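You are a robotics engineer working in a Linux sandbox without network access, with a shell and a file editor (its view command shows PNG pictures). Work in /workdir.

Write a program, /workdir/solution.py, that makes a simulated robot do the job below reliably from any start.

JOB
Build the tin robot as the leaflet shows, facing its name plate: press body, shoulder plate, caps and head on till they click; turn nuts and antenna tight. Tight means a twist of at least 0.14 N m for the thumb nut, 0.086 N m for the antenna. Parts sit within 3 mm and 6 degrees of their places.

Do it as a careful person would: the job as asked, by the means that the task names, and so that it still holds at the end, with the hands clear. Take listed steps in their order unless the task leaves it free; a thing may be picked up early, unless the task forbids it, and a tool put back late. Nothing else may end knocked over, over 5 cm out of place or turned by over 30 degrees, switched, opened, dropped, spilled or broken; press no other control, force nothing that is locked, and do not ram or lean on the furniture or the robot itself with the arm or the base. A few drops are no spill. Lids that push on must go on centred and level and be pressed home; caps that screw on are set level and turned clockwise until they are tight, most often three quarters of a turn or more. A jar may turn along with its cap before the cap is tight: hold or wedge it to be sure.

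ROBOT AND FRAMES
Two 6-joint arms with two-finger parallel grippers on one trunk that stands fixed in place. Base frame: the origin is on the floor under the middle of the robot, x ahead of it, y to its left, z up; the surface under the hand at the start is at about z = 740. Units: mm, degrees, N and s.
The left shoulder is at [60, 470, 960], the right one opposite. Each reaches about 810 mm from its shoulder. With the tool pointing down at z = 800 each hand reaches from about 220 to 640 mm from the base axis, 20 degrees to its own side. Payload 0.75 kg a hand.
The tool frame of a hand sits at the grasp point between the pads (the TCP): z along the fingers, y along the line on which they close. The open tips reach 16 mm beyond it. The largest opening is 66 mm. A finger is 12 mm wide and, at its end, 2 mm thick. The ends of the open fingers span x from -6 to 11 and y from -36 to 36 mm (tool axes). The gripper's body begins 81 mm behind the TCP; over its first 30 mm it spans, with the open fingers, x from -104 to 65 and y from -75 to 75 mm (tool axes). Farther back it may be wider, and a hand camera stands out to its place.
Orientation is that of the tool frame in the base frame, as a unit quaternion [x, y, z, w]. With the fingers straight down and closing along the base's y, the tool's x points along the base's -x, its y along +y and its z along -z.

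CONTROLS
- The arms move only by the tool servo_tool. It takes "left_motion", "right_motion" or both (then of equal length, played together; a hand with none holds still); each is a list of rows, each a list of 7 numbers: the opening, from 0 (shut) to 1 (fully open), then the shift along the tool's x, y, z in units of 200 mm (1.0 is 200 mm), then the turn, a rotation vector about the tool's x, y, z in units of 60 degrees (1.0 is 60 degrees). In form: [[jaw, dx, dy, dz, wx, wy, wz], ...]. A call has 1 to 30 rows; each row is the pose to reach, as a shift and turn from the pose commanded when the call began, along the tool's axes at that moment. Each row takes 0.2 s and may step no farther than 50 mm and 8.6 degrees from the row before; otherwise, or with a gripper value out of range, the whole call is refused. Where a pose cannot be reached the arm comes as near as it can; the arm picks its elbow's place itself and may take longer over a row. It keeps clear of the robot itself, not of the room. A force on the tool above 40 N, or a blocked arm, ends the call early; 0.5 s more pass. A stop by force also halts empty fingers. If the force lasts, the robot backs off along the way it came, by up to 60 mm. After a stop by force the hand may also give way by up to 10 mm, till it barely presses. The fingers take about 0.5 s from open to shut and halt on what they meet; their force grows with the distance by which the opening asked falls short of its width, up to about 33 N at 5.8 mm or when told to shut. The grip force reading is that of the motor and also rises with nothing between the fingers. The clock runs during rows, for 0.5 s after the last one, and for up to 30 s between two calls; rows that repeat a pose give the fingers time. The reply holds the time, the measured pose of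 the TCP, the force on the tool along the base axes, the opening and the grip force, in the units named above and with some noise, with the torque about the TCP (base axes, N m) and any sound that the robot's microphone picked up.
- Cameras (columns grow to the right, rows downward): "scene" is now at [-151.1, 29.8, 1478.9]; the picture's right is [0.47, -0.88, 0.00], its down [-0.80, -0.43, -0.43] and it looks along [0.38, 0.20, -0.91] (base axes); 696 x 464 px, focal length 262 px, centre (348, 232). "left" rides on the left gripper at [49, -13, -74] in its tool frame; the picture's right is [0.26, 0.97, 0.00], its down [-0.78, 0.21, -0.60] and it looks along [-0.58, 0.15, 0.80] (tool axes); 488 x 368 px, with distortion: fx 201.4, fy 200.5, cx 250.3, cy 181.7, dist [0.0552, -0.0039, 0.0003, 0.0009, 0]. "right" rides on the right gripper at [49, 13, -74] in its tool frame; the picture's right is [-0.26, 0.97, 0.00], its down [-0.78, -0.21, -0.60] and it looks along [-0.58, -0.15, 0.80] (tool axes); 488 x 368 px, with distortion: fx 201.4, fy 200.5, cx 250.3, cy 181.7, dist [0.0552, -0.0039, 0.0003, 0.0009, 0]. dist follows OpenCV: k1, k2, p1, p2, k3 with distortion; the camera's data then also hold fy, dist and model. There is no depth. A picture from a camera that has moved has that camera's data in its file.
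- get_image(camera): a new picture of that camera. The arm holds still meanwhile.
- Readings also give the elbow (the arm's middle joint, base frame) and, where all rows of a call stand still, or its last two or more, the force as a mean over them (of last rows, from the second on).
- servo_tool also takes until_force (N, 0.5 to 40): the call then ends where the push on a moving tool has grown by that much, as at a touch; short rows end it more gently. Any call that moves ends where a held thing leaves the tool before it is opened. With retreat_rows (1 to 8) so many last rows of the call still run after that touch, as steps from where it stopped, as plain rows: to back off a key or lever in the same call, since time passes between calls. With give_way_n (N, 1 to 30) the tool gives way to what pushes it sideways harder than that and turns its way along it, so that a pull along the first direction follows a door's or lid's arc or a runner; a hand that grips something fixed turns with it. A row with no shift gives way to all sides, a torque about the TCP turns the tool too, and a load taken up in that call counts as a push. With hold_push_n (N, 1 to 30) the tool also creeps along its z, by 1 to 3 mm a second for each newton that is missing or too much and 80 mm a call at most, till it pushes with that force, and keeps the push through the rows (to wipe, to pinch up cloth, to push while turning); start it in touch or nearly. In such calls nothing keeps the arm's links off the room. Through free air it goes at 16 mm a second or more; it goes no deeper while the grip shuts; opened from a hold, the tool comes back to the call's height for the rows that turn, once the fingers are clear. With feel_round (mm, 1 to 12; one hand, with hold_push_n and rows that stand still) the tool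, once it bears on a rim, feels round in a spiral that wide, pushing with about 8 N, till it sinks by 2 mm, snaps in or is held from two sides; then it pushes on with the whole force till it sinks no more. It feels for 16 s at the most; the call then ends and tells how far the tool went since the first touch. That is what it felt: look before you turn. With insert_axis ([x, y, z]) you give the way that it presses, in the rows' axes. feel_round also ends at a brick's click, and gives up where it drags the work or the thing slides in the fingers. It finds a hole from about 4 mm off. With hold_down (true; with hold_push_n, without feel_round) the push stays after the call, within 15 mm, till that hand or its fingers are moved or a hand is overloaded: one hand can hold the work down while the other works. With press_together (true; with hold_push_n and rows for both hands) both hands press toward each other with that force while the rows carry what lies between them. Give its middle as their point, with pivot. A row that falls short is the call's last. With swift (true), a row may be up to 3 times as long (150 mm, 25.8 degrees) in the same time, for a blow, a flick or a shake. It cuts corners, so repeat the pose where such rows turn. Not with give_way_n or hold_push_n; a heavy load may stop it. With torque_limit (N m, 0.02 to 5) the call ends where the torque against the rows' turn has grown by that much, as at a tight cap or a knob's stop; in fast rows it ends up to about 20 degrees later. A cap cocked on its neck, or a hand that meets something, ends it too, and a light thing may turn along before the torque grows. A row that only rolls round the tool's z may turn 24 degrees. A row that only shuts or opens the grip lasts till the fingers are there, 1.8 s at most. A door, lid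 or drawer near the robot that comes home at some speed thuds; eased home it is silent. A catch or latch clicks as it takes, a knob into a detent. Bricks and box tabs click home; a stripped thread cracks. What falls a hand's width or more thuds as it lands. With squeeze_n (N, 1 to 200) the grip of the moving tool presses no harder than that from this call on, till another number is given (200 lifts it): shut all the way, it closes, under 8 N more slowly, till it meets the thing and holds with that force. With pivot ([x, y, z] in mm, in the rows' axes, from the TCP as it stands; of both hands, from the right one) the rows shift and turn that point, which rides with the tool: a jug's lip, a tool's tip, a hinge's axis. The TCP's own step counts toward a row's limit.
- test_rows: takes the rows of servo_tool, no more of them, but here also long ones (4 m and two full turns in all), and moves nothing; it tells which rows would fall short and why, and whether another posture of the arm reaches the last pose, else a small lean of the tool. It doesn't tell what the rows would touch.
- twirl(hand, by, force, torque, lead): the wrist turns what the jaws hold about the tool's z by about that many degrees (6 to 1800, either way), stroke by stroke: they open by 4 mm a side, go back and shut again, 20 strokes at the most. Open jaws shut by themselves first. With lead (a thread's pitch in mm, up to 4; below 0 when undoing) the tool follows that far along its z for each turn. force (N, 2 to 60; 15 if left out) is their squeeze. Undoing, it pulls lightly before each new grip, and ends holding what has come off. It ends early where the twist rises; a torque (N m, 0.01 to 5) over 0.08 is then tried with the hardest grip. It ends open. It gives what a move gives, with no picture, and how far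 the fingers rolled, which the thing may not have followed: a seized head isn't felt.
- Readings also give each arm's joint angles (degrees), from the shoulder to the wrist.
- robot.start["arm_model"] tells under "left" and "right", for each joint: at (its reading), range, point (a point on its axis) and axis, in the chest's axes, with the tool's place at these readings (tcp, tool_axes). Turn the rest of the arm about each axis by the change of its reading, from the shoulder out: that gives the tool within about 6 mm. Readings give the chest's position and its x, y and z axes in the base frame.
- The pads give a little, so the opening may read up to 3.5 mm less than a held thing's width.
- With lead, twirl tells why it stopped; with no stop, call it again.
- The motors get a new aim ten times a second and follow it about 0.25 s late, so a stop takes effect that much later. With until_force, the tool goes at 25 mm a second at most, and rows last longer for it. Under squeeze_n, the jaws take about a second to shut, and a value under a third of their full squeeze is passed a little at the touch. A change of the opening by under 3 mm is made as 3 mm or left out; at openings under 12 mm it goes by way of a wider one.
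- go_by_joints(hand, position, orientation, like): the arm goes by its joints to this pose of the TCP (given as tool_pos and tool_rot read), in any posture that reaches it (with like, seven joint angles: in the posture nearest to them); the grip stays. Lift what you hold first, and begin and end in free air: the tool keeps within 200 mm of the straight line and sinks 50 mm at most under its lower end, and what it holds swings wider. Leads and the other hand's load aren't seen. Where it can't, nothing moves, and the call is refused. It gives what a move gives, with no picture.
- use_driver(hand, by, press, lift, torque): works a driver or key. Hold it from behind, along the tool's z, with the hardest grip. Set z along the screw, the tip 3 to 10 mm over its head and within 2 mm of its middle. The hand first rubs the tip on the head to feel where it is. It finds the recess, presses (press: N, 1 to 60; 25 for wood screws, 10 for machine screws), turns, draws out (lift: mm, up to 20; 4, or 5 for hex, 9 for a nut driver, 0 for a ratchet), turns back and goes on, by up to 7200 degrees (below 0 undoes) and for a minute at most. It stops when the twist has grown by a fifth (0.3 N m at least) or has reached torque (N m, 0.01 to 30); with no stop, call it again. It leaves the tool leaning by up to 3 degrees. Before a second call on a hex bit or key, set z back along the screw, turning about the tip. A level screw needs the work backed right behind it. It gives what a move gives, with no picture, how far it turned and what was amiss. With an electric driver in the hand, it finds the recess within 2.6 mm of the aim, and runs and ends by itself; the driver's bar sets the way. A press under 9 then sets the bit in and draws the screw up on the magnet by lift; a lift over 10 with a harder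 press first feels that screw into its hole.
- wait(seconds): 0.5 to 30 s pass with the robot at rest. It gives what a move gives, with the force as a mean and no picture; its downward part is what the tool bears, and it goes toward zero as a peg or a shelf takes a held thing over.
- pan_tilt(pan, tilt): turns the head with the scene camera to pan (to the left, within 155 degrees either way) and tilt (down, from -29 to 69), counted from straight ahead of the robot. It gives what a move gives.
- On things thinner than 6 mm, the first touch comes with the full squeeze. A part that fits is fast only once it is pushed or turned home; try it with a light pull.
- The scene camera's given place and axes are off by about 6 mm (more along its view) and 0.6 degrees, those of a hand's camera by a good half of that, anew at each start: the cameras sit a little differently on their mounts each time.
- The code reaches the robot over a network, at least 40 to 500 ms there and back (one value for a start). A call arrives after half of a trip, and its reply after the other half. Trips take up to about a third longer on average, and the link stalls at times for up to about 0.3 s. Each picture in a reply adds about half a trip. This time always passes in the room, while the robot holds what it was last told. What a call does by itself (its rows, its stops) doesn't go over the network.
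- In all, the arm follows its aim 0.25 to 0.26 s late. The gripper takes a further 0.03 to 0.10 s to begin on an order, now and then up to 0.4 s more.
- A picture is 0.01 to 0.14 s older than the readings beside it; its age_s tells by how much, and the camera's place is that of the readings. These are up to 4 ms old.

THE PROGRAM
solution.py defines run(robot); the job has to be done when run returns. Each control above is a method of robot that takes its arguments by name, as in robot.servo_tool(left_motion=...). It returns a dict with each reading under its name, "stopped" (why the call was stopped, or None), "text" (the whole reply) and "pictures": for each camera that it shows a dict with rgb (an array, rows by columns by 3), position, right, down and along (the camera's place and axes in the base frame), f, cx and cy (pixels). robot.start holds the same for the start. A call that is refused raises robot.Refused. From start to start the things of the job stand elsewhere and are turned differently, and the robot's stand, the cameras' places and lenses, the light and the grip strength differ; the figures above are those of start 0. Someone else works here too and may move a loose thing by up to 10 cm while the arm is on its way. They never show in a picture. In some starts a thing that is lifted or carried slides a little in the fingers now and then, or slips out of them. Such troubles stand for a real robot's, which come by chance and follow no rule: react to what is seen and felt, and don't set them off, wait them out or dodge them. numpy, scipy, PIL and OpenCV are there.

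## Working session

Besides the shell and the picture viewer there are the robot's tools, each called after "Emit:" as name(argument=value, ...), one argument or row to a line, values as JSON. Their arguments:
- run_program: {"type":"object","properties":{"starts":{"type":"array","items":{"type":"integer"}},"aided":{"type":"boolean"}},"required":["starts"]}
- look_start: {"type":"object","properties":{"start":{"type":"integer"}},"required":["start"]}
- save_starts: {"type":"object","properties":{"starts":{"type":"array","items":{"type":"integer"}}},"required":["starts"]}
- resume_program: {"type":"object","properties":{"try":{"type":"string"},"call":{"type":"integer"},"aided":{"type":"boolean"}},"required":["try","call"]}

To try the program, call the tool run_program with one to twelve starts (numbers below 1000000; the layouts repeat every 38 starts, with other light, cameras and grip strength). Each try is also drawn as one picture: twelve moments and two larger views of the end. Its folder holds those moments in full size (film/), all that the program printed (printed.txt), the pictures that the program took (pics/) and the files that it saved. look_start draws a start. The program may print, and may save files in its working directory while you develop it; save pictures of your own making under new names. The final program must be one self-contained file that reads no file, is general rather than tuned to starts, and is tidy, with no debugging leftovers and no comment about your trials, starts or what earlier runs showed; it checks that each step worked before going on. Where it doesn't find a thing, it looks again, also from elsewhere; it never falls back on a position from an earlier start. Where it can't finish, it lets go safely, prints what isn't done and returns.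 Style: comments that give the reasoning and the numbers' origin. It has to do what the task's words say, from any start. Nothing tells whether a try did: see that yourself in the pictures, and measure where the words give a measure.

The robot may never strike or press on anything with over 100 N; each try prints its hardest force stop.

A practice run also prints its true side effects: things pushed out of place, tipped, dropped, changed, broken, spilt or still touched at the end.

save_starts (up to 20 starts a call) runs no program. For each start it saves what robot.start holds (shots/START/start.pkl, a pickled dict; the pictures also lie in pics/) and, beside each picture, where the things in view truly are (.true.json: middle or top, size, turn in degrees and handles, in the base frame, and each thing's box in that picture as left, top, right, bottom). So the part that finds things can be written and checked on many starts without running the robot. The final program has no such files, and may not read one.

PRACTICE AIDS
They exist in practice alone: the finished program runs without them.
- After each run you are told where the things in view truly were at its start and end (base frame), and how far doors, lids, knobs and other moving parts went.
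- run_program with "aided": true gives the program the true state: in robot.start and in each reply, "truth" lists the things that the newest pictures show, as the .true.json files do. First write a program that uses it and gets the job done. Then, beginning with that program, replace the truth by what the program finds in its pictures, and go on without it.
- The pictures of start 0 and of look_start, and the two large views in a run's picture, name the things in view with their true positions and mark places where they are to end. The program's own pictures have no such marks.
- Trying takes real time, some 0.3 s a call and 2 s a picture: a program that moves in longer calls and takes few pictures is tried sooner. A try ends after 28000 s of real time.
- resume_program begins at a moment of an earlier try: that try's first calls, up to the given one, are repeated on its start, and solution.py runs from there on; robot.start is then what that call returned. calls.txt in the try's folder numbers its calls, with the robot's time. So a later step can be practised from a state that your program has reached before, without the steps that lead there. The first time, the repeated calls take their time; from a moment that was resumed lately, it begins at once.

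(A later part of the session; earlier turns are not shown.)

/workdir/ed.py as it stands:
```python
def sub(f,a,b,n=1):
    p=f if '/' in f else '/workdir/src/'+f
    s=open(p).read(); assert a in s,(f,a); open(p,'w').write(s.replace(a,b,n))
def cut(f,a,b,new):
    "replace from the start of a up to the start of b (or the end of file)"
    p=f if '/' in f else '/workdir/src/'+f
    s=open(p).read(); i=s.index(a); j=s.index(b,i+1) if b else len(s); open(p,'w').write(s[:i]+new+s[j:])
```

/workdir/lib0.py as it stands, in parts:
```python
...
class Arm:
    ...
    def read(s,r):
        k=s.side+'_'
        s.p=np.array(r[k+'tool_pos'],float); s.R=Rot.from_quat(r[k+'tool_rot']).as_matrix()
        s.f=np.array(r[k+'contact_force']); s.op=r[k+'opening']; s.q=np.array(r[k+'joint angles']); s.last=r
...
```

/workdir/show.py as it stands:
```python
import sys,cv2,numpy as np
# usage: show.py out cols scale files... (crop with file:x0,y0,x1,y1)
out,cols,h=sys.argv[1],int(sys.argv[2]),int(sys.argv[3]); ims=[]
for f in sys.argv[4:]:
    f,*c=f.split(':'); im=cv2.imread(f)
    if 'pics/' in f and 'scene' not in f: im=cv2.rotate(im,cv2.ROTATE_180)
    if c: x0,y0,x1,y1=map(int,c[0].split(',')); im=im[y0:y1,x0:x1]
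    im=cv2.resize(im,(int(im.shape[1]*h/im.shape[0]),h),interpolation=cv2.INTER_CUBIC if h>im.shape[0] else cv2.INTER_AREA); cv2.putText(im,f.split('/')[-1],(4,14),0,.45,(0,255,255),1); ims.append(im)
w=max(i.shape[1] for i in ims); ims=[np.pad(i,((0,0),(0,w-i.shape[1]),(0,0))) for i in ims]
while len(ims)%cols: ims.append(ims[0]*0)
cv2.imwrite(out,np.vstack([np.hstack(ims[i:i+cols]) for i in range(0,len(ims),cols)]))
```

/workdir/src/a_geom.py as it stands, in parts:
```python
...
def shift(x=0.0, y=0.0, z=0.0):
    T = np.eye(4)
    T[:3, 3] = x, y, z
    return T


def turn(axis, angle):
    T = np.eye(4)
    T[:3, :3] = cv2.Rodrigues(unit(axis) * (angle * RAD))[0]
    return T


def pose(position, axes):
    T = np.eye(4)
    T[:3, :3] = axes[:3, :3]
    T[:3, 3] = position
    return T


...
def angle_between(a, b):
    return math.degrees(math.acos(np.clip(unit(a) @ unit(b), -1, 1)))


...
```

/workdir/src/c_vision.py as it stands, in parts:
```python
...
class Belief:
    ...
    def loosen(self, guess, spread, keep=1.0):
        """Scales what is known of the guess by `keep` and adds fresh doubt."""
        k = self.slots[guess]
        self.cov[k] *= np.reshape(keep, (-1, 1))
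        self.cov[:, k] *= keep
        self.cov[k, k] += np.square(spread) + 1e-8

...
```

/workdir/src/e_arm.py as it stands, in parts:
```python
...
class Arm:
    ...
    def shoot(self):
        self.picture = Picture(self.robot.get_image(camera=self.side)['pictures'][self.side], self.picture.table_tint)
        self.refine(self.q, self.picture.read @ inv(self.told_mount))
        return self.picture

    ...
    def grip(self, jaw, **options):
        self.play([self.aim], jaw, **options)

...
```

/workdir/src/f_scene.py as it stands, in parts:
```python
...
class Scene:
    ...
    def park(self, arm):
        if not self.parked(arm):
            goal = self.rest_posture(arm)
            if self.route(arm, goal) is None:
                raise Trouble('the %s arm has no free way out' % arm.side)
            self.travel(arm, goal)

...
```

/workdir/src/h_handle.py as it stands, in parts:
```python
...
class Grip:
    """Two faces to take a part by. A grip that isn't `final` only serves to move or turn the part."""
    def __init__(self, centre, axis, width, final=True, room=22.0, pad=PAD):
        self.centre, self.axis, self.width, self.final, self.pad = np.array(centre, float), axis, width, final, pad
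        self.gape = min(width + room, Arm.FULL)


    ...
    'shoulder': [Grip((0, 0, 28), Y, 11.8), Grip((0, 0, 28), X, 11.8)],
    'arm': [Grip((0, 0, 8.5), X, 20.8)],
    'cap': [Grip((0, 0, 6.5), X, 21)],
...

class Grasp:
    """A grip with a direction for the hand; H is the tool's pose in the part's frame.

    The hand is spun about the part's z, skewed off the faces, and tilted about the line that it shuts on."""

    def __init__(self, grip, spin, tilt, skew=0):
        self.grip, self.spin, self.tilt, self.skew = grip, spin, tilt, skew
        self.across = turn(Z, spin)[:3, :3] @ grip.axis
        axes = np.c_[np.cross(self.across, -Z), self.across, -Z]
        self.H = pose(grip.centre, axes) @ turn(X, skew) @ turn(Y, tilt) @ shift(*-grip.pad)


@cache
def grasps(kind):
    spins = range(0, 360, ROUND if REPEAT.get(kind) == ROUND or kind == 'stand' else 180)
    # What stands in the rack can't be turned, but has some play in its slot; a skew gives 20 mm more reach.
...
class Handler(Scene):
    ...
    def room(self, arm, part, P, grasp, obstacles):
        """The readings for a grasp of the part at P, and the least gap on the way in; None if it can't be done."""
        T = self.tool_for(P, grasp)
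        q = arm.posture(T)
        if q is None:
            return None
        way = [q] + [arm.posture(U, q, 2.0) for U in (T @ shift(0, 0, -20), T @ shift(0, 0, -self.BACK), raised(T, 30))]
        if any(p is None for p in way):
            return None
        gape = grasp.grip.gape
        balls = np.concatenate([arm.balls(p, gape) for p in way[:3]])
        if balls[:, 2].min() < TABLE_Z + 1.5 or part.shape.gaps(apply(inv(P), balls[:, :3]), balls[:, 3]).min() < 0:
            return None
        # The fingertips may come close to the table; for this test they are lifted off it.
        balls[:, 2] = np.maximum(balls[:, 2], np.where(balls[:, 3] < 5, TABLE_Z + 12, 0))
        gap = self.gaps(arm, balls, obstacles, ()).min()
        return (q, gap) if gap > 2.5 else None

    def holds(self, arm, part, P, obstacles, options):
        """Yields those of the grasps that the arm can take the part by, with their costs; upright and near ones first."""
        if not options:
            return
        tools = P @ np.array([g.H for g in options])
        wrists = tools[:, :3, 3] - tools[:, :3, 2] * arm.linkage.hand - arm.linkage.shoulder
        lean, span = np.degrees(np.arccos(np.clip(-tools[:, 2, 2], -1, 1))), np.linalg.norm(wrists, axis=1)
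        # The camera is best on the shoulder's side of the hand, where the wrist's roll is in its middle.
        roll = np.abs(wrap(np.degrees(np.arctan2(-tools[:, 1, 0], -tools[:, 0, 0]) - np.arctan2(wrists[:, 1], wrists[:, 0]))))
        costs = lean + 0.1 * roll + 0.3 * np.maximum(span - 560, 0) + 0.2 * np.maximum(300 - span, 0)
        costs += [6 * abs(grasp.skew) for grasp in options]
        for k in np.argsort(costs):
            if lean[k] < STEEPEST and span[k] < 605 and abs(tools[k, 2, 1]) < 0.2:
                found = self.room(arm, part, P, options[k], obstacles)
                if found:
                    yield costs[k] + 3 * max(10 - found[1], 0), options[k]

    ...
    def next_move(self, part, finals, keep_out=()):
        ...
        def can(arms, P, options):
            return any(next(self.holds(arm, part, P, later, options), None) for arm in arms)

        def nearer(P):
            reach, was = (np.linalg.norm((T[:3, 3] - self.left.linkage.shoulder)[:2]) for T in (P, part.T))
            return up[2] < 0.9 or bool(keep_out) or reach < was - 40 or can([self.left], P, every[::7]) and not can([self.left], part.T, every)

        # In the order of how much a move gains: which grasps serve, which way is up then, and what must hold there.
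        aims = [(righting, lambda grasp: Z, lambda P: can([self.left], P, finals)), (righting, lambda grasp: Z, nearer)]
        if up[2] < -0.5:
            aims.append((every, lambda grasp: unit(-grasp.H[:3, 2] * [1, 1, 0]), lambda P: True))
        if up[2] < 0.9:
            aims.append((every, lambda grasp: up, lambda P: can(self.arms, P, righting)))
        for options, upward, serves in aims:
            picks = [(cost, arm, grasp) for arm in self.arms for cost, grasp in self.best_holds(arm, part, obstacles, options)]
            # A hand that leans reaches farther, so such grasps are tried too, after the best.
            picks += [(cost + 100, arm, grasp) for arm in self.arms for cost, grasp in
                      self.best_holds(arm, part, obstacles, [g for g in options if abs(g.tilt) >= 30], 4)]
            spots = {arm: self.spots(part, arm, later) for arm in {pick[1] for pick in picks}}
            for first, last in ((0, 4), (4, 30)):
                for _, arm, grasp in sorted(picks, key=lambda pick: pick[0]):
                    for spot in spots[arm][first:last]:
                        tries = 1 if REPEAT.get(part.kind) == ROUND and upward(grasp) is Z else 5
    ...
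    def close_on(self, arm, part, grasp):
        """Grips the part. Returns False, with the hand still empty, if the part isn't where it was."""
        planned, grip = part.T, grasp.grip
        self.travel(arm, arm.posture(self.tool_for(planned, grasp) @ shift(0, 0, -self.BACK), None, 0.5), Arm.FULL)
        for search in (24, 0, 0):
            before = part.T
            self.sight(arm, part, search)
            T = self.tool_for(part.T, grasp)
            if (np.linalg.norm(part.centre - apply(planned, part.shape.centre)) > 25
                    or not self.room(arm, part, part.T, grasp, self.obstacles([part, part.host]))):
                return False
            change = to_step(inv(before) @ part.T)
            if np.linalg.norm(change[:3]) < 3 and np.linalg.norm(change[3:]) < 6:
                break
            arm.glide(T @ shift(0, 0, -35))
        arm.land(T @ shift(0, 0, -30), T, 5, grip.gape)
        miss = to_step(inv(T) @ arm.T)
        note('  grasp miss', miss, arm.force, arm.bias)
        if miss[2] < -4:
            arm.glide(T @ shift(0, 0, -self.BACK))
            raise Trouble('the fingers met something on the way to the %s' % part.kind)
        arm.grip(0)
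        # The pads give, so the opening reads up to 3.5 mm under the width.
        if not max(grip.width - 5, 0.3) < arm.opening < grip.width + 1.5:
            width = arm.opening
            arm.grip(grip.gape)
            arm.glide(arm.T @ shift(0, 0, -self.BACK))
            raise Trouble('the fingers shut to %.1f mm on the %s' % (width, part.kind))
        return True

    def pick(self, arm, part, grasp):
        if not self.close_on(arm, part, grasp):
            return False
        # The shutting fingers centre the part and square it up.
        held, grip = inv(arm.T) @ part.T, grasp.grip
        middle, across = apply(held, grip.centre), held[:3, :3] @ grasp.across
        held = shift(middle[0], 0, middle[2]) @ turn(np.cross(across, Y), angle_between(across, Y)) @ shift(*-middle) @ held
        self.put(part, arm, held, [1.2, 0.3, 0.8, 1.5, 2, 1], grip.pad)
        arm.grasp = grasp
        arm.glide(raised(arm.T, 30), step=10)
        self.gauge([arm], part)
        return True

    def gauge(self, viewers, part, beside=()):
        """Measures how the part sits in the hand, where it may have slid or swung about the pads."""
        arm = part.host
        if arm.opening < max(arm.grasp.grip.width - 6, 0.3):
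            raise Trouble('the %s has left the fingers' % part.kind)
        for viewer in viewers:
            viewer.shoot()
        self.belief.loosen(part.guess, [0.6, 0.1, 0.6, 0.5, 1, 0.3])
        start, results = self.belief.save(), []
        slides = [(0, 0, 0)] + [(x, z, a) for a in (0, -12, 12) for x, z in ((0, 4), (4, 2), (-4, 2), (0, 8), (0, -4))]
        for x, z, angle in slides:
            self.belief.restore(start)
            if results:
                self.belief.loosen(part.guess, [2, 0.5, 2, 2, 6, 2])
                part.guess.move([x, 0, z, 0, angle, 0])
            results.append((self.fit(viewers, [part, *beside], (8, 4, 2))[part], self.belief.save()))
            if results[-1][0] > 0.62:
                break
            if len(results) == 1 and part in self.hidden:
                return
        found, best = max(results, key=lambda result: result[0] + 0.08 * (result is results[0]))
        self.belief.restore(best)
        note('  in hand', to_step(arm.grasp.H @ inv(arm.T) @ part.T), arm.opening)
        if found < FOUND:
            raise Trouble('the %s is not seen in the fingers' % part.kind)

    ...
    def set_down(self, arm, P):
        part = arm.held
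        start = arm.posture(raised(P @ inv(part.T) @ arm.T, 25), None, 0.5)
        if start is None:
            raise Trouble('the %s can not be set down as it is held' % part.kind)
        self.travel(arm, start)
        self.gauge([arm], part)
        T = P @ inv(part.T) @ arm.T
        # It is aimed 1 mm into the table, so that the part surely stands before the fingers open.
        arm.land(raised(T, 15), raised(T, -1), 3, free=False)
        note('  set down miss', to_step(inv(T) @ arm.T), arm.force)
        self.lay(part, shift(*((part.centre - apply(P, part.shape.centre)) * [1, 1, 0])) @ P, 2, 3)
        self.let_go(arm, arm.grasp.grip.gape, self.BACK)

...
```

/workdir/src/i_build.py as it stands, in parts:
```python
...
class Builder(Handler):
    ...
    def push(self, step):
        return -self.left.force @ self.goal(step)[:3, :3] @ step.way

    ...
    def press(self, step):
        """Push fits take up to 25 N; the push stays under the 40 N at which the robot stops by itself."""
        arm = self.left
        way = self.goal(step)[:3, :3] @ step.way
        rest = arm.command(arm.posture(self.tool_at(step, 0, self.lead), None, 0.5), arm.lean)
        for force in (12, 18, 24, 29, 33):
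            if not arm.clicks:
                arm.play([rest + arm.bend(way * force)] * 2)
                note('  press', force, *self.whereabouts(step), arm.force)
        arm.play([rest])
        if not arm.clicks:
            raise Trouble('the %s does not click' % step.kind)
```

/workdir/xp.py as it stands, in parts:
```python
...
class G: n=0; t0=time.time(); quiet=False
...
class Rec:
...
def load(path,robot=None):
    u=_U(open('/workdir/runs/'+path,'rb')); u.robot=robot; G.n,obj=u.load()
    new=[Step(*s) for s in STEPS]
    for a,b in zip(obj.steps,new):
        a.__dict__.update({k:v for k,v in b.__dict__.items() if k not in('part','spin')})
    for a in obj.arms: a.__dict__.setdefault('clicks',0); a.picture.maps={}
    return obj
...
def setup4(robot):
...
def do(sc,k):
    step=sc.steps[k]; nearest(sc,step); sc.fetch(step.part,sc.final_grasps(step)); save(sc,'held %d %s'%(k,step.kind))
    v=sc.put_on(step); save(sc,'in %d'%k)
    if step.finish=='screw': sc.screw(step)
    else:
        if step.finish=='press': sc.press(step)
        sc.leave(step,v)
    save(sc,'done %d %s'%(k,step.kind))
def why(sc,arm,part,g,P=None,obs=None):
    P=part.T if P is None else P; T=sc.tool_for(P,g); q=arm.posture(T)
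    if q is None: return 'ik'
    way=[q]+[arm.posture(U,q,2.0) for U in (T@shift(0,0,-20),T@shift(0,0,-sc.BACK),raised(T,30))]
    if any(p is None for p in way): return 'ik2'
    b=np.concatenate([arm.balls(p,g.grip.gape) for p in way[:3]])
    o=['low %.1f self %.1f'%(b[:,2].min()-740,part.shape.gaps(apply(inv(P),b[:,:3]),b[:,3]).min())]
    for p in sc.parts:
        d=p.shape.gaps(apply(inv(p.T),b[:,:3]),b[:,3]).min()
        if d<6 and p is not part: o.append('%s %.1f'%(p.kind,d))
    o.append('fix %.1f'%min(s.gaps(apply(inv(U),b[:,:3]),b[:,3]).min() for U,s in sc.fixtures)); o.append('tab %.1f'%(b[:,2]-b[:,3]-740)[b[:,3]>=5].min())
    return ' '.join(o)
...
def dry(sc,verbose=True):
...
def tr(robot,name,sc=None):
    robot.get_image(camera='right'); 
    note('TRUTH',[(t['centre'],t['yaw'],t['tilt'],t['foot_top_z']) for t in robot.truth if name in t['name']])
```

```bash
cd /workdir; python - <<'E'
from ed import *
sub('h_handle.py',"""    'arm': [Grip((0, 0, 8.5), X, 20.8)],""","""    'arm': [Grip((0, 0, 8.5), X, 20.8), Grip((0, -30, 8), X, 14.3, False)],""")
cut('h_handle.py',"class Grasp:","@cache",'''class Grasp:
    """A grip with a direction for the hand; H is the tool's pose in the part's frame.

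    The hand is spun about the part's z, skewed off the faces, and tilted about the line that it shuts on.
    A slewed grasp is also turned off the faces about the direction `up`; it only serves to fetch a far part nearer."""

    def __init__(self, grip, spin, tilt, skew=0, slew=0, up=Z):
        self.grip, self.spin, self.tilt, self.skew, self.slew = grip, spin, tilt, skew, slew
        self.across = turn(Z, spin)[:3, :3] @ grip.axis
        axes = turn(up, slew)[:3, :3] @ np.c_[np.cross(self.across, -Z), self.across, -Z]
        self.H = pose(grip.centre, axes) @ turn(X, skew) @ turn(Y, tilt) @ shift(*-grip.pad)
        self.gape = min(grip.width / math.cos(slew * RAD) + grip.room + 0.3 * abs(slew), Arm.FULL)


''')
sub('h_handle.py',"""        self.gape = min(width + room, Arm.FULL)
""","""        self.room = room
""")
import re
for f in ('h_handle.py','i_build.py','../xp.py'):
    s=open('src/'+f).read(); s=s.replace('grasp.grip.gape','grasp.gape').replace('g.grip.gape','g.gape').replace(' grip.gape)',' grasp.gape)').replace('(grip.gape)','(grasp.gape)'); open('src/'+f,'w').write(s)
sub('h_handle.py',"costs += [6 * abs(grasp.skew) for grasp in options]","costs += [6 * abs(grasp.skew) + abs(grasp.slew) for grasp in options]")
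sub('h_handle.py',"""        for options, upward, serves in aims:
""","""        slewed = [Grasp(g.grip, g.spin, g.tilt, 0, slew, up) for g in every for slew in (0, -15, 15, -30, 30, -45, 45)
                  if abs(g.across @ up) < 0.1 and g.H[:3, 2] @ up < -0.5 and part.host is None]
        aims.append((slewed, lambda grasp: up, lambda P: can(self.arms, P, righting)))
        for options, upward, serves in aims:
""")
sub('h_handle.py',"""        if not max(grip.width - 5, 0.3) < arm.opening < grip.width + 1.5:""","""        if not max(grip.width - 5, 0.3) < arm.opening < (grasp.gape - 3 if grasp.slew else grip.width + 1.5):""")
sub('h_handle.py',"""        held = shift(middle[0], 0, middle[2]) @ turn(np.cross(across, Y), angle_between(across, Y)) @ shift(*-middle) @ held
""","""        squared = turn(np.cross(across, Y), angle_between(across, Y) * (0.6 if grasp.slew else 1))
        held = shift(middle[0], 0, middle[2]) @ squared @ shift(*-middle) @ held
""")
sub('h_handle.py',"""        for viewer in viewers:
            viewer.shoot()
        self.belief.loosen(part.guess, [0.6""","""        if arm.grasp.slew:
            return
        for viewer in viewers:
            viewer.shoot()
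        self.belief.loosen(part.guess, [0.6""")
sub('h_handle.py',"""@ P, 2, 3)""","""@ P, 2, 3 + abs(arm.grasp.slew) / 2)""")
sub('i_build.py',"""        for force in (12, 18, 24, 29, 33):
            if not arm.clicks:
""","""        for force in range(14, 60, 7):
            if not arm.clicks and self.push(step) < 31:
""")
sub('/workdir/xp.py',"""a.picture.maps={}""","""a.picture.maps={}; a.grasp=Grasp(a.grasp.grip,a.grasp.spin,a.grasp.tilt,a.grasp.skew) if hasattr(a,'grasp') and not hasattr(a.grasp,'slew') else getattr(a,'grasp',None)""")
E
grep -n "gape" src/*.py | cut -c1-150
cat > t.py <<'E'
from xp import *
class Fake:
    start=pickle.load(open('shots/4/start.pkl','rb')); Refused=KeyError
dev.note=note=print; G.quiet=True
print(dry(setup4(Fake)))
E
python t.py
```

```text
src/h_handle.py:59:        self.gape = min(grip.width / math.cos(slew * RAD) + grip.room + 0.3 * abs(slew), Arm.FULL)
src/h_handle.py:97:        gape = grasp.gape
src/h_handle.py:98:        balls = np.concatenate([arm.balls(p, gape) for p in way[:3]])
src/h_handle.py:226:        arm.land(T @ shift(0, 0, -30), T, 5, grasp.gape)
src/h_handle.py:234:        if not max(grip.width - 5, 0.3) < arm.opening < (grasp.gape - 3 if grasp.slew else grip.width + 1.5):
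src/h_handle.py:236:            arm.grip(grasp.gape)
src/h_handle.py:283:    def let_go(self, arm, gape, back):
src/h_handle.py:284:        arm.grip(gape)
src/h_handle.py:299:        self.let_go(arm, arm.grasp.gape, self.BACK)
src/i_build.py:95:                        arm.grip(grasp.gape)
src/i_build.py:310:        gape, sense = arm.grasp.grip.width + 14, arm.linkage.sign
src/i_build.py:313:        arm.grip(gape)
src/i_build.py:334:                self.let_go(arm, gape, 40)
src/i_build.py:336:            arm.grip(gape)
foot left [0. 0. 9.] 180 0 [472.   274.   748.45] False 0.0
foot left [0. 0. 9.] 0 0 [609.   535.   748.45] False 0.0
leg left [ 0.  0. 36.] 105 0 [455.   345.   763.25] False 0.1
leg left [ 0.  0. 36.] 135 -10 [596.   176.   763.25] [545. 285. 740.] 0.3
leg left [ 0.  0. 36.] 135 0 [545.   285.   763.25] False 0.3
hip left [0.  0.  9.3] 0 0 [365.  390.  745.5] False 0.0
nut left [0.  0.  8.5] 15 0 [406.  301.  747.2] False 0.2
nut left [0.  0.  8.5] 90 0 [534.  212.  747.2] False 0.1
body left [ 38. -13.  66.] 0 -50 [440. 504. 768.] [440. 510. 740.] 0.1
body left [ 0.  0. 62.] 0 0 [440. 510. 776.] False 0.1
motor left [ 0.  0. 30.] 0 0 [315.  293.  757.1] False 0.0
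key left [0. 0. 4.] 0 -10 [639. 328. 763.] False 0.1
panel left [ 0.  0. 30.] 0 0 [631. 401. 761.] False 0.1
shoulder left [ 0.  0. 28.] 0 0 [328.4 -37.9 757.7] False 0.0
arm left [0.  0.  8.5] 0 -40 [579.    4.  747.9] [520.77 219.75 740.  ] 0.2
arm left [0.  0.  8.5] 180 0 [500.  195.  747.9] False 0.2
arm right [0.  0.  8.5] 180 0 [ 423.  -224.   747.9] [366.82  24.39 740.  ] 0.1
arm left [0.  0.  8.5] 180 0 [335.   30.  747.9] False 0.1
cap right [0.  0.  6.5] 135 -10 [ 534.   -101.    747.84] [305.  15. 740.] 0.4
cap left [0.  0.  6.5] 15 0 [305.    15.   747.84] False 0.4
cap right [0.  0.  6.5] 120 -20 [ 640.   -215.    747.84] [305.  15. 740.] 0.4
cap left [0.  0.  6.5] 345 0 [305.    15.   747.84] False 0.4
ring right [0. 0. 6.] 150 0 [ 418.  -162.   745.3] [320.  30. 740.] 0.5
ring left [0. 0. 6.] 45 0 [320.   30.  745.3] False 0.5
head right [ 0.   0.  20.3] 0 -50 [ 367.  -392.   760.8] [335.  30. 740.] 0.1
head left [ 0.  0. 28.] 180 0 [335.   30.  767.4] False 0.2
crown left [0. 0. 6.] 165 -30 [647. 157. 745.] [515. 225. 740.] 0.5
crown left [0. 0. 6.] 270 0 [515. 225. 745.] False 0.5
antenna right [0. 0. 7.] 0 -120 [ 594.   -110.    747.95] [300.28  41.38 747.95] 0.6
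antenna right [0. 0. 7.] 0 -50 [320.    30.   747.95] [320.  30. 740.] 0.6
antenna left [0. 0. 7.] 315 0 [320.    30.   762.77] False 0.7
(array([370., 190.]), 2, 13, [], 5)
```

```bash
cd /workdir; cat > solution.py <<'E'
import sys; sys.path.insert(0,'/workdir')
from xp import *
def run(robot):
    robot=Rec(robot); sc=load('034_start4/ck_482.pkl',robot); L,R=sc.arms
    for k,n in ((12,'arm'),(13,'arm'),(14,'cap'),(15,'cap'),(16,'ring'),(17,'head'),(18,'crown'),(19,'antenna')):
        do(sc,k); tr(robot,n)
E
```

```text
(no output)
```

Emit:
resume_program(
  try="034_start4",
  call=482,
  aided=true,
)

```text
start 4: the program crashed; ended at 1064 s after 48 calls; force stops 0; side effects: none; picture: runs/035_start4/film.png
truly, at the start (base frame, mm): robot stand middle [473.0, 48.0, 790.0], turned 89.0 degrees; robot foot middle [609.0, 535.0, 748.0], turned 17.0 degrees; robot leg middle [460.0, 176.0, 763.0], turned -55.0 degrees; robot foot middle [472.0, 274.0, 748.0], turned 100.0 degrees; robot leg middle [596.0, 176.0, 763.0], turned -75.0 degrees; hip plate middle [346.0, 111.0, 745.0], turned -47.0 degrees; spring motor middle [315.0, 293.0, 757.0], turned 157.0 degrees; chest panel middle [631.0, 401.0, 761.0], turned -84.0 degrees; winding key middle [639.0, 328.0, 763.0], turned -84.0 degrees; robot arm middle [423.0, -224.0, 748.0], turned -83.0 degrees; robot arm middle [579.0, 4.0, 748.0], turned -1.0 degrees; neck ring middle [418.0, -162.0, 745.0], turned -12.0 degrees; crown disc middle [647.0, 157.0, 745.0], turned -103.0 degrees; thumb nut middle [406.0, 301.0, 747.0], turned 54.0 degrees; thumb nut middle [534.0, 212.0, 747.0], turned -36.0 degrees; robot body middle [440.0, 504.0, 768.0], turned 105.0 degrees
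truly, at the end (base frame, mm): robot stand middle [366.0, 178.0, 790.0], turned 78.0 degrees; robot foot middle [376.0, 198.0, 764.0], turned 78.0 degrees; robot leg middle [356.0, 158.0, 795.0], turned -109.0 degrees; robot foot middle [367.0, 155.0, 764.0], turned 78.0 degrees; robot leg middle [365.0, 201.0, 795.0], turned -132.0 degrees; hip plate middle [361.0, 179.0, 823.0], turned -102.0 degrees; robot arm middle [333.0, 33.0, 748.0], turned -120.0 degrees; robot arm middle [383.0, 122.0, 909.0], turned 78.0 degrees; neck ring middle [418.0, -162.0, 745.0], turned -12.0 degrees; crown disc middle [647.0, 157.0, 745.0], turned -103.0 degrees; robot body middle [361.0, 179.0, 859.0], turned 78.0 degrees; shoulder plate middle [361.0, 179.0, 907.0], turned 78.0 degrees; shoulder cap middle [534.0, -101.0, 747.0], turned 76.0 degrees; shoulder cap middle [658.0, -227.0, 747.0], turned 142.0 degrees; robot head middle [360.0, -390.0, 761.0], turned -30.0 degrees; antenna middle [596.0, -112.0, 747.0], turned -21.0 degrees
Traceback (most recent call last):
  File "solution.py", line 6, in run
    do(sc,k); tr(robot,n)
    ~~^^^^^^
  File "/workdir/xp.py", line 81, in do
    step=sc.steps[k]; nearest(sc,step); sc.fetch(step.part,sc.final_grasps(step)); save(sc,'held %d %s'%(k,step.kind))
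                                        ~~~~~~~~^^^^^^^^^^^^^^^^^^^^^^^^^^^^^^^^^
  File "/workdir/src/h_handle.py", line 306, in fetch
    if self.pick(arm, part, grasp):
       ~~~~~~~~~^^^^^^^^^^^^^^^^^^
  File "/workdir/src/h_handle.py", line 242, in pick
    if not self.close_on(arm, part, grasp):
           ~~~~~~~~~~~~~^^^^^^^^^^^^^^^^^^
  File "/workdir/src/h_handle.py", line 214, in close_on
    self.travel(arm, arm.posture(self.tool_for(planned, grasp) @ shift(0, 0, -self.BACK), None, 0.5), Arm.FULL)
    ~~~~~~~~~~~^^^^^^^^^^^^^^^^^^^^^^^^^^^^^^^^^^^^^^^^^^^^^^^^^^^^^^^^^^^^^^^^^^^^^^^^^^^^^^^^^^^^^^^^^^^^^^^^
  File "/workdir/src/f_scene.py", line 199, in travel
    arm.play(aims, jaw)
    ~~~~~~~~^^^^^^^^^^^
  File "/workdir/src/e_arm.py", line 176, in play
    raise Trouble('the %s arm was stopped: %s' % (self.side, self.stopped))
dev.Trouble: the left arm was stopped: stopped in row 4 (left hand): the arm was blocked (arm near the other arm); the commanded pose is now the measured one
```

```bash
cd /workdir; cat $(ls -d runs/*/ | tail -1)out.txt | sed 's/ [a-z]* 0.00\/0//g' | cut -c1-200
```

```text
482 move arm left [0.  0.  8.5] 0 -40 [579.    4.  747.9] [520.77 219.75 740.  ]
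484     fit l arm 0.81/83 jump 0.5
485   grasp miss [ 0.54  0.63 -0.14 -0.18  0.19 -0.07] [-9.5  5.7  2.1] [ 0.07 -0.07  0.15  0.04 -0.19  0.06]
489   set down miss [ 0.    1.94 -0.85 -0.4   0.11  0.46] [-2.3  1.3  2.7]
491 move arm left [0.  0.  8.5] 180 0 [501.98 194.36 747.9 ] False
494     fit l arm 0.72/95 jump 1.5
496     fit l arm 0.73/98 jump 1.6
497   grasp miss [-0.77  0.12  0.35 -0.09 -0.07 -0.03] [0.2 0.4 2.2] [ 0.05 -0.05  0.13  0.01 -0.16  0.07]
500     fit l arm 0.65/104 jump 1.1
500   in hand [-0.06 -0.21  0.94 -0.5   0.    0.97] 20.00
500 CHECKPOINT held 12 arm real 99
503     fit l arm 0.72/104 shoulder 0.71/316 stand 0.85/33 hip 0.03/0 body 0.75/32 jump 3.0
503   in hand [-0.08 -0.19  0.88 -0.67 -0.08  1.13] 20.00
507     fit lr arm 0.73/135 shoulder 0.69/487 stand 0.83/70 hip 0.82/48 body 0.83/81 jump 2.6
507   in hand [-0.07 -0.12  0.81 -0.25 -0.27  1.05] 20.00
507   lined up 28.88 [-1.53 -0.46  0.    0.74 -0.06 -0.06] [0.21 0.18 0.29 0.47 0.65 0.18]
508   peck 0 depth 4.5 push 2.0 [ 0.08  0.51  0.    0.01 -0.22 -0.16] [0. 0. 0.] [0. 0. 0.]
509   peck 0 depth 2.8 push 1.8 [ 0.69 -0.45  0.   -0.01 -0.09 -0.07] [0. 0. 0.] [0. 0. 0.]
510   slid -1.50 0.51 [ 0.61 -0.06  0.   -0.01 -0.08 -0.1 ] 5.40
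512     fit lr arm 0.72/131 shoulder 0.65/390 stand 0.83/72 hip 0.82/52 body 0.82/141 jump 1.9
512   in hand [-0.05 -0.19  0.8  -0.56 -0.26  0.95] 20.00
512   in place 0.55 [-0.63 -0.47  0.   -0.37 -0.02 -0.14]
512 CHECKPOINT in 12 real 135
516     fit lr arm 0.78/141 shoulder 0.71/469 stand 0.84/68 hip 0.83/49 body 0.81/70 jump 1.7
516 placed arm 0.78 0.66 [-0.38 -0.44  0.    0.07  0.13 -0.39]
517 CHECKPOINT done 12 arm real 144
518 TRUTH [([423.0, -224.0, 748.0], -83.0, 0, [740.0, 756.0]), ([383.0, 122.0, 909.0], 78.0, 1, [900.0, 917.0])]
518 move arm right [0.  0.  8.5] 180 0 [ 423.  -224.   747.9] [362.98  13.84 740.  ]
520     fit r arm 0.68/92 jump 0.2
521   grasp miss [ 1.48  1.77  0.27  0.19  0.06 -0.05] [-0.1  0.2  1.6] [ 0.1   0.01  0.   -0.06  0.03  0.12]
524     fit r arm 0.59/102 jump 0.6
524     fit r arm 0.58/102 jump 1.7
524     fit r arm 0.31/99 jump 2.1
524     fit r arm 0.50/98 jump 1.3
524     fit r arm 0.59/103 jump 3.4
524     fit r arm 0.59/103 jump 1.9
524     fit r arm 0.59/102 jump 2.6
524     fit r arm 0.32/100 jump 2.3
524     fit r arm 0.50/97 jump 1.6
524     fit r arm 0.38/96 jump 2.0
524     fit r arm 0.59/102 jump 2.7
524     fit r arm 0.59/103 jump 2.4
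524     fit r arm 0.59/100 jump 2.4
524     fit r arm 0.42/94 jump 1.7
524     fit r arm 0.53/100 jump 3.3
524     fit r arm 0.43/103 jump 2.6
524   in hand [-0.02  1.03  0.36 -0.95  0.07  0.38] 20.00
526     fit r arm 0.59/103 jump 0.4
526     fit r arm 0.59/102 jump 1.9
526     fit r arm 0.34/101 jump 3.1
526     fit r arm 0.52/97 jump 2.1
526     fit r arm 0.42/102 jump 3.7
526     fit r arm 0.60/102 jump 1.9
526     fit r arm 0.48/105 jump 2.4
526     fit r arm 0.31/97 jump 2.1
526     fit r arm 0.47/97 jump 2.1
526     fit r arm 0.35/96 jump 2.1
526     fit r arm 0.60/103 jump 2.6
526     fit r arm 0.59/102 jump 2.7
526     fit r arm 0.59/100 jump 2.9
526     fit r arm 0.50/100 jump 2.6
526     fit r arm 0.59/101 jump 4.2
526     fit r arm 0.52/102 jump 2.9
526   in hand [-0.01  1.06  0.33 -0.87  0.14  0.49] 20.00
527   set down miss [ 2.67  0.41 -0.82 -0.47  0.04 -0.17] [1.3 1.9 4.3]
529 move arm left [0.  0.  8.5] 180 0 [332.89  31.72 747.9 ] False
530   >> servo_tool stops so far: 1 | stopped in row 4 (left hand): the arm was blocked (arm near the other arm); the commanded pose is now the measured one
```

```bash
cd /workdir; python - <<'E'
from ed import *
sub('h_handle.py',"""        planned, grip = part.T, grasp.grip
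""","""        planned, grip = part.T, grasp.grip
        self.park(arm.other)
""")
E
cat > solution.py <<'E'
import sys; sys.path.insert(0,'/workdir')
from xp import *
def run(robot):
    robot=Rec(robot); sc=load('035_start4/ck_517.pkl',robot); L,R=sc.arms
    for k,n in ((13,'arm'),(14,'cap'),(15,'cap'),(16,'ring'),(17,'head'),(18,'crown'),(19,'antenna')):
        do(sc,k); tr(robot,n)
E
cat > o.sh <<'E'
#!/bin/bash
# print the log of the last (or given) run, compactly
d=${1:-$(ls -d /workdir/runs/*/ | tail -1)}
sed 's/ [a-z]* 0.00\/0//g; s/  */ /g' $d/out.txt | awk '{k=$1" "$2; if ($2=="fit" && k==p) {n++} else {if(n) print "   (+" n " fits)"; n=0; print}; p=k}' | cut -c1-${2:-170}
E
chmod +x o.sh
```

```text
(no output)
```

Emit:
resume_program(
  try="035_start4",
  call=517,
  aided=true,
)

```text
start 4: the program crashed; ended at 1042 s after 0 calls; force stops 0; side effects: none; picture: runs/036_start4/film.png
truly, at the start (base frame, mm): robot stand middle [473.0, 48.0, 790.0], turned 89.0 degrees; robot foot middle [609.0, 535.0, 748.0], turned 17.0 degrees; robot leg middle [460.0, 176.0, 763.0], turned -55.0 degrees; robot foot middle [472.0, 274.0, 748.0], turned 100.0 degrees; robot leg middle [596.0, 176.0, 763.0], turned -75.0 degrees; hip plate middle [346.0, 111.0, 745.0], turned -47.0 degrees; spring motor middle [315.0, 293.0, 757.0], turned 157.0 degrees; chest panel middle [631.0, 401.0, 761.0], turned -84.0 degrees; winding key middle [639.0, 328.0, 763.0], turned -84.0 degrees; robot arm middle [423.0, -224.0, 748.0], turned -83.0 degrees; robot arm middle [579.0, 4.0, 748.0], turned -1.0 degrees; neck ring middle [418.0, -162.0, 745.0], turned -12.0 degrees; crown disc middle [647.0, 157.0, 745.0], turned -103.0 degrees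; thumb nut middle [406.0, 301.0, 747.0], turned 54.0 degrees; thumb nut middle [534.0, 212.0, 747.0], turned -36.0 degrees; robot body middle [440.0, 504.0, 768.0], turned 105.0 degrees
truly, at the end (base frame, mm): robot stand middle [366.0, 178.0, 790.0], turned 78.0 degrees; robot foot middle [376.0, 198.0, 764.0], turned 78.0 degrees; robot leg middle [356.0, 158.0, 795.0], turned -109.0 degrees; robot foot middle [367.0, 155.0, 764.0], turned 78.0 degrees; robot leg middle [365.0, 201.0, 795.0], turned -132.0 degrees; hip plate middle [361.0, 179.0, 823.0], turned -102.0 degrees; robot arm middle [423.0, -224.0, 748.0], turned -83.0 degrees; robot arm middle [383.0, 122.0, 909.0], turned 78.0 degrees; neck ring middle [418.0, -162.0, 745.0], turned -12.0 degrees; crown disc middle [647.0, 157.0, 745.0], turned -103.0 degrees; robot body middle [361.0, 179.0, 859.0], turned 78.0 degrees; shoulder plate middle [361.0, 179.0, 907.0], turned 78.0 degrees; shoulder cap middle [534.0, -101.0, 747.0], turned 76.0 degrees; shoulder cap middle [658.0, -227.0, 747.0], turned 142.0 degrees; robot head middle [360.0, -390.0, 761.0], turned -30.0 degrees; antenna middle [596.0, -112.0, 747.0], turned -21.0 degrees
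Traceback (most recent call last):
  File "solution.py", line 4, in run
    robot=Rec(robot); sc=load('035_start4/ck_517.pkl',robot); L,R=sc.arms
                         ~~~~^^^^^^^^^^^^^^^^^^^^^^^^^^^^^^^
  File "/workdir/xp.py", line 54, in load
    for a in obj.arms: a.__dict__.setdefault('clicks',0); a.picture.maps={}; a.grasp=Grasp(a.grasp.grip,a.grasp.spin,a.grasp.tilt,a.grasp.skew) if hasattr(a,'grasp') and not hasattr(a.grasp,'slew') else getattr(a,'grasp',None)
                                                                                           ^^^^^^^^^^^^
AttributeError: 'NoneType' object has no attribute 'grip'
```

```bash
cd /workdir; ./o.sh
```

```text
sed: can't read /workdir/runs/036_start4//out.txt: No such file or directory
```

```bash
cd /workdir; python - <<'E'
import re
s=open('xp.py').read(); i=s.index("; a.grasp=Grasp("); j=s.index("\n",i); open('xp.py','w').write(s[:i]+s[j:])
E
grep -n "picture.maps" xp.py
```

```text
54:    for a in obj.arms: a.__dict__.setdefault('clicks',0); a.picture.maps={}
```

Emit:
resume_program(
  try="035_start4",
  call=517,
  aided=true,
)

```text
start 4: the program crashed; ended at 1188 s after 75 calls; force stops 0; side effects: tin arm0 is still touched; picture: runs/037_start4/film.png
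truly, at the start (base frame, mm): robot stand middle [473.0, 48.0, 790.0], turned 89.0 degrees; robot foot middle [609.0, 535.0, 748.0], turned 17.0 degrees; robot leg middle [460.0, 176.0, 763.0], turned -55.0 degrees; robot foot middle [472.0, 274.0, 748.0], turned 100.0 degrees; robot leg middle [596.0, 176.0, 763.0], turned -75.0 degrees; hip plate middle [346.0, 111.0, 745.0], turned -47.0 degrees; spring motor middle [315.0, 293.0, 757.0], turned 157.0 degrees; chest panel middle [631.0, 401.0, 761.0], turned -84.0 degrees; winding key middle [639.0, 328.0, 763.0], turned -84.0 degrees; robot arm middle [423.0, -224.0, 748.0], turned -83.0 degrees; robot arm middle [579.0, 4.0, 748.0], turned -1.0 degrees; neck ring middle [418.0, -162.0, 745.0], turned -12.0 degrees; crown disc middle [647.0, 157.0, 745.0], turned -103.0 degrees; thumb nut middle [406.0, 301.0, 747.0], turned 54.0 degrees; thumb nut middle [534.0, 212.0, 747.0], turned -36.0 degrees; robot body middle [440.0, 504.0, 768.0], turned 105.0 degrees
truly, at the end (base frame, mm): robot stand middle [366.0, 178.0, 790.0], turned 78.0 degrees; robot foot middle [376.0, 198.0, 764.0], turned 78.0 degrees; robot leg middle [356.0, 158.0, 795.0], turned -109.0 degrees; robot foot middle [367.0, 155.0, 764.0], turned 78.0 degrees; robot leg middle [365.0, 201.0, 795.0], turned -132.0 degrees; hip plate middle [361.0, 179.0, 823.0], turned -102.0 degrees; winding key middle [365.0, 215.0, 869.0], turned 78.0 degrees; robot arm middle [402.0, 221.0, 928.0], turned 77.0 degrees; robot arm middle [383.0, 122.0, 909.0], turned 78.0 degrees; neck ring middle [418.0, -162.0, 745.0], turned -12.0 degrees; crown disc middle [647.0, 157.0, 745.0], turned -103.0 degrees; robot body middle [361.0, 179.0, 859.0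], turned 78.0 degrees; shoulder plate middle [361.0, 179.0, 907.0], turned 78.0 degrees; shoulder cap middle [658.0, -227.0, 747.0], turned 142.0 degrees; robot head middle [360.0, -390.0, 761.0], turned -30.0 degrees; slotted parts holder middle [636.0, 362.0, 753.0], turned -83.0 degrees
Traceback (most recent call last):
  File "solution.py", line 6, in run
    do(sc,k); tr(robot,n)
    ~~^^^^^^
  File "/workdir/xp.py", line 82, in do
    v=sc.put_on(step); save(sc,'in %d'%k)
  File "/workdir/src/i_build.py", line 282, in put_on
    self.feed(step, viewers)
    ~~~~~~~~~^^^^^^^^^^^^^^^
  File "/workdir/src/i_build.py", line 249, in feed
    self.enter(step, gate, viewers)
    ~~~~~~~~~~^^^^^^^^^^^^^^^^^^^^^
  File "/workdir/src/i_build.py", line 210, in enter
    raise Trouble('the %s does not go in' % step.kind)
dev.Trouble: the arm does not go in
```

```bash
cd /workdir; ./o.sh
```

```text
517 move arm right [0. 0. 8.5] 180 0 [ 423. -224. 747.9] [362.98 13.84 740. ]
520 fit r arm 0.71/92 jump 0.2
521 grasp miss [1.51 0.25 0.78 0.18 0.17 0.12] [ 0.1 -0.9 2.1] [ 0.04 0.01 0.04 -0.03 0.02 0.1 ]
524 fit r arm 0.57/102 jump 0.4
   (+15 fits)
524 in hand [-0.04 1.9 1.16 -0.46 0.39 -0.1 ] 20.00
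526 fit r arm 0.57/102 jump 0.3
   (+15 fits)
526 in hand [-0.04 1.86 1.16 -0.74 0.47 -0.06] 20.00
527 set down miss [ 2.09 -1.74 -0.6 0.17 0.05 0.08] [-2. -4.8 5.4]
529 move arm left [0. 0. 8.5] 180 0 [332.32 29.55 747.9 ] False
532 fit l arm 0.76/92 jump 0.3
533 grasp miss [ 1.76 0.93 0.56 -0.05 0.15 0.23] [-0.7 1.6 2.6] [ 0. -0.03 0.13 0.07 -0.16 -0.07]
536 fit l arm 0.60/108 jump 1.6
   (+15 fits)
536 in hand [-0.06 2.19 2.8 -0.07 -0.02 1.52] 20.00
536 CHECKPOINT held 13 arm real 40
538 fit l arm 0.74/108 shoulder 0.75/180 stand 0.85/57 body 0.85/24 key 0.54/13 jump 1.0
538 in hand [-0.06 2.1 2.75 -0.55 -0.27 1.54] 20.00
542 fit lr arm 0.75/134 shoulder 0.72/413 stand 0.84/66 hip 0.85/35 body 0.86/69 key 0.50/14 jump 1.6
542 in hand [-0.05 2.16 2.8 -0.17 -0.43 1.39] 20.00
542 lined up 29.53 [-1.91 -0.71 0. 0.65 -0.11 -0.16] [0.22 0.19 0.27 0.46 0.67 0.18]
543 peck 0 depth 0.1 push 11.6 [-0.39 -0.45 0. -0.41 -0.08 -0.19] [0. 0. 0.] [0. 0. 0.]
544 peck 1 depth 3.9 push 2.8 [ 0.57 0.38 0. -0.27 -0.17 -0.21] [0. 0. 0.] [0.19 0.23 0. ]
545 peck 0 depth -0.2 push 11.7 [ 0.48 0. 0. -0.15 -0.07 -0.1 ] [0. 0. 0.] [0.19 0.23 0. ]
546 peck 1 depth -0.1 push 11.8 [ 0.57 -0.3 0. -0.15 -0.17 -0.21] [0. 0. 0.] [-0.04 0.22 0. ]
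547 peck 2 depth -0.6 push 12.6 [-0.07 -1.37 0. -0.29 -0.07 -0.21] [0. 0. 0.] [-0.33 0.37 0. ]
548 peck 3 depth -0.2 push 12.8 [ 0.13 0.8 0. -0.3 -0.08 0.36] [0.18 0.24 0. ] [-0.3 1.06 0. ]
549 peck 4 depth -0.4 push 13.5 [-0.09 0.31 0. -0.4 -0.08 -0.11] [-0.42 -0.07 0. ] [-0.27 0.78 0. ]
552 fit lr arm 0.73/134 shoulder 0.70/399 stand 0.82/69 hip 0.84/30 body 0.85/70 key 0.50/15 jump 2.0
552 in hand [-0.04 2.21 2.84 0.05 -0.44 1.17] 20.00
553 peck 5 depth -0.5 push 12.7 [ 0.37 -0.61 0. -0.26 0.12 -0.54] [ 0.44 -0.28 0. ] [-0.43 0.59 0. ]
554 peck 6 depth -0.4 push 12.4 [ 0.15 0.5 0. -0.37 -0.11 0.49] [-0.16 0.58 0. ] [-0.4 0.75 0. ]
555 peck 7 depth -0.3 push 13.1 [ 0.36 -0.93 0. -0.47 -0.22 0.49] [-0.31 -0.6 0. ] [-0.55 0.8 0. ]
556 peck 8 depth 0.1 push 11.7 [ 0.61 0.36 0. -0.47 -0.02 -0.54] [0.69 0.25 0. ] [-0.89 0.96 0. ]
557 peck 9 depth -0.3 push 13.7 [ 0.01 0.06 0. -0.37 -0.13 -0.43] [-0.73 0.3 0. ] [-0.85 0.91 0. ]
560 fit lr arm 0.73/135 shoulder 0.71/402 stand 0.82/68 hip 0.84/30 body 0.85/69 key 0.51/15 jump 1.1
560 in hand [-0.05 2.24 2.81 0.29 -0.41 1.02] 20.00
561 peck 10 depth -0.4 push 13.9 [ 0.29 -1.55 0. -0.45 -0.12 0.74] [ 0.36 -0.77 0. ] [-1.22 1.03 0. ]
562 peck 11 depth -0.5 push 11.2 [ 0.09 0.77 0. -0.68 -0.03 0.26] [0.27 0.86 0. ] [-1.19 1.42 0. ]
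563 peck 12 depth -0.2 push 12.5 [ 0.24 -0.21 0. -0.56 -0.23 -0.78] [-0.82 -0.48 0. ] [-1.1 1.46 0. ]
564 peck 13 depth -0.3 push 9.5 [-0.12 0.49 0. -0.46 -0.11 0.37] [ 0.97 -0.21 0. ] [-1.63 1.33 0. ]
565 peck 14 depth -0.5 push 11.5 [-0.29 0.59 0. -0.35 -0.21 0.95] [-0.6 0.85 0. ] [-1.08 0.98 0. ]
568 fit lr arm 0.74/135 shoulder 0.70/402 stand 0.82/68 hip 0.84/31 body 0.85/67 key 0.49/15 jump 0.9
568 in hand [-0.05 2.25 2.95 0.25 -0.42 0.95] 20.00
569 peck 15 depth -0.6 push 12.5 [ 0.03 -1.64 0. -0.48 -0.01 -0.11] [-0.14 -1.07 0. ] [-1.24 1.11 0. ]
570 peck 16 depth -0.6 push 12.6 [ 0.16 0.72 0. -0.48 0.01 -0.94] [0.86 0.72 0. ] [-1.32 1.39 0. ]
571 peck 17 depth -0.4 push 10.9 [ 0.12 -0.02 0. -0.49 -0.24 0.91] [-1.16 0.05 0. ] [-0.97 1.4 0. ]
572 peck 18 depth -0.3 push 12.8 [ 0.23 -0.11 0. -0.26 -0.2 0.91] [ 0.85 -0.85 0. ] [-1.61 1.43 0. ]
573 peck 19 depth -0.5 push 12.2 [ 0.17 0.78 0. -0.58 -0.12 -0.95] [-0.06 1.24 0. ] [-1.3 1.07 0. ]
576 fit lr arm 0.74/134 shoulder 0.71/399 stand 0.83/69 hip 0.85/32 body 0.85/68 key 0.48/15 jump 1.0
576 in hand [-0.03 2.23 2.96 0.17 -0.47 0.86] 20.00
577 peck 20 depth -0.5 push 12.4 [ 0.19 -1.61 0. -0.42 -0.26 -0.5 ] [-0.81 -0.98 0. ] [-1.42 1.3 0. ]
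578 peck 21 depth -0.4 push 13.1 [ 0.23 0.47 0. -0.23 -0.01 1.32] [1.3 0.18 0. ] [-1.92 1.61 0. ]
579 peck 22 depth -0.4 push 12.2 [ 0.18 0.07 0. -0.32 -0.25 0.63] [-1.1 0.77 0. ] [-1.39 1.47 0. ]
580 peck 23 depth -0.5 push 12.7 [ 0.1 -0.26 0. -0.3 -0.25 -1.33] [ 0.3 -1.34 0. ] [-2.03 1.81 0. ]
581 peck 24 depth -0.5 push 12.4 [ 0.17 0.53 0. -0.43 -0.28 -0.06] [0.7 1.22 0. ] [-1.93 1.27 0. ]
584 fit lr arm 0.73/134 shoulder 0.70/400 stand 0.81/69 hip 0.84/32 body 0.85/69 key 0.50/15 jump 1.1
584 in hand [-0.03 2.24 2.95 0.27 -0.45 0.8 ] 20.00
585 peck 25 depth -0.6 push 12.9 [ 0.41 -1.02 0. -0.57 -0.27 1.68] [-1.37 -0.44 0. ] [-1.67 1.62 0. ]
586 peck 26 depth -0.5 push 12.7 [ 0.19 -0.6 0. -0.44 -0.02 -0.2 ] [ 1.33 -0.62 0. ] [-2.42 1.91 0. ]
587 peck 27 depth -0.6 push 8.2 [ 0.24 1.05 0. -0.68 -0.02 -1.02] [-0.58 1.38 0. ] [-1.85 1.9 0. ]
588 peck 28 depth -0.5 push 12.1 [ 0.18 -0.76 0. -0.34 -0.15 1.07] [-0.52 -1.44 0. ] [-2.26 2.07 0. ]
589 peck 29 depth -0.5 push 12.0 [ 0.11 0.67 0. -0.57 -0.17 1.64] [1.38 0.73 0. ] [-2.61 1.73 0. ]
592 fit lr arm 0.73/135 shoulder 0.71/399 stand 0.82/68 hip 0.84/33 body 0.85/68 key 0.52/15 jump 0.9
592 in hand [ 0.01 2.22 2.99 0.21 -0.54 0.72] 20.00
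```

```bash
cd /workdir; d=runs/037_start4; python show.py v/a.png 2 700 $d/ov_0592l.jpg:250,300,750,736 $d/ov_0592r.jpg:250,250,750,686 $d/ov_0536l.jpg:250,300,750,736 runs/035_start4/ov_0512l.jpg:250,300,750,736
```

```text
(no output)
```

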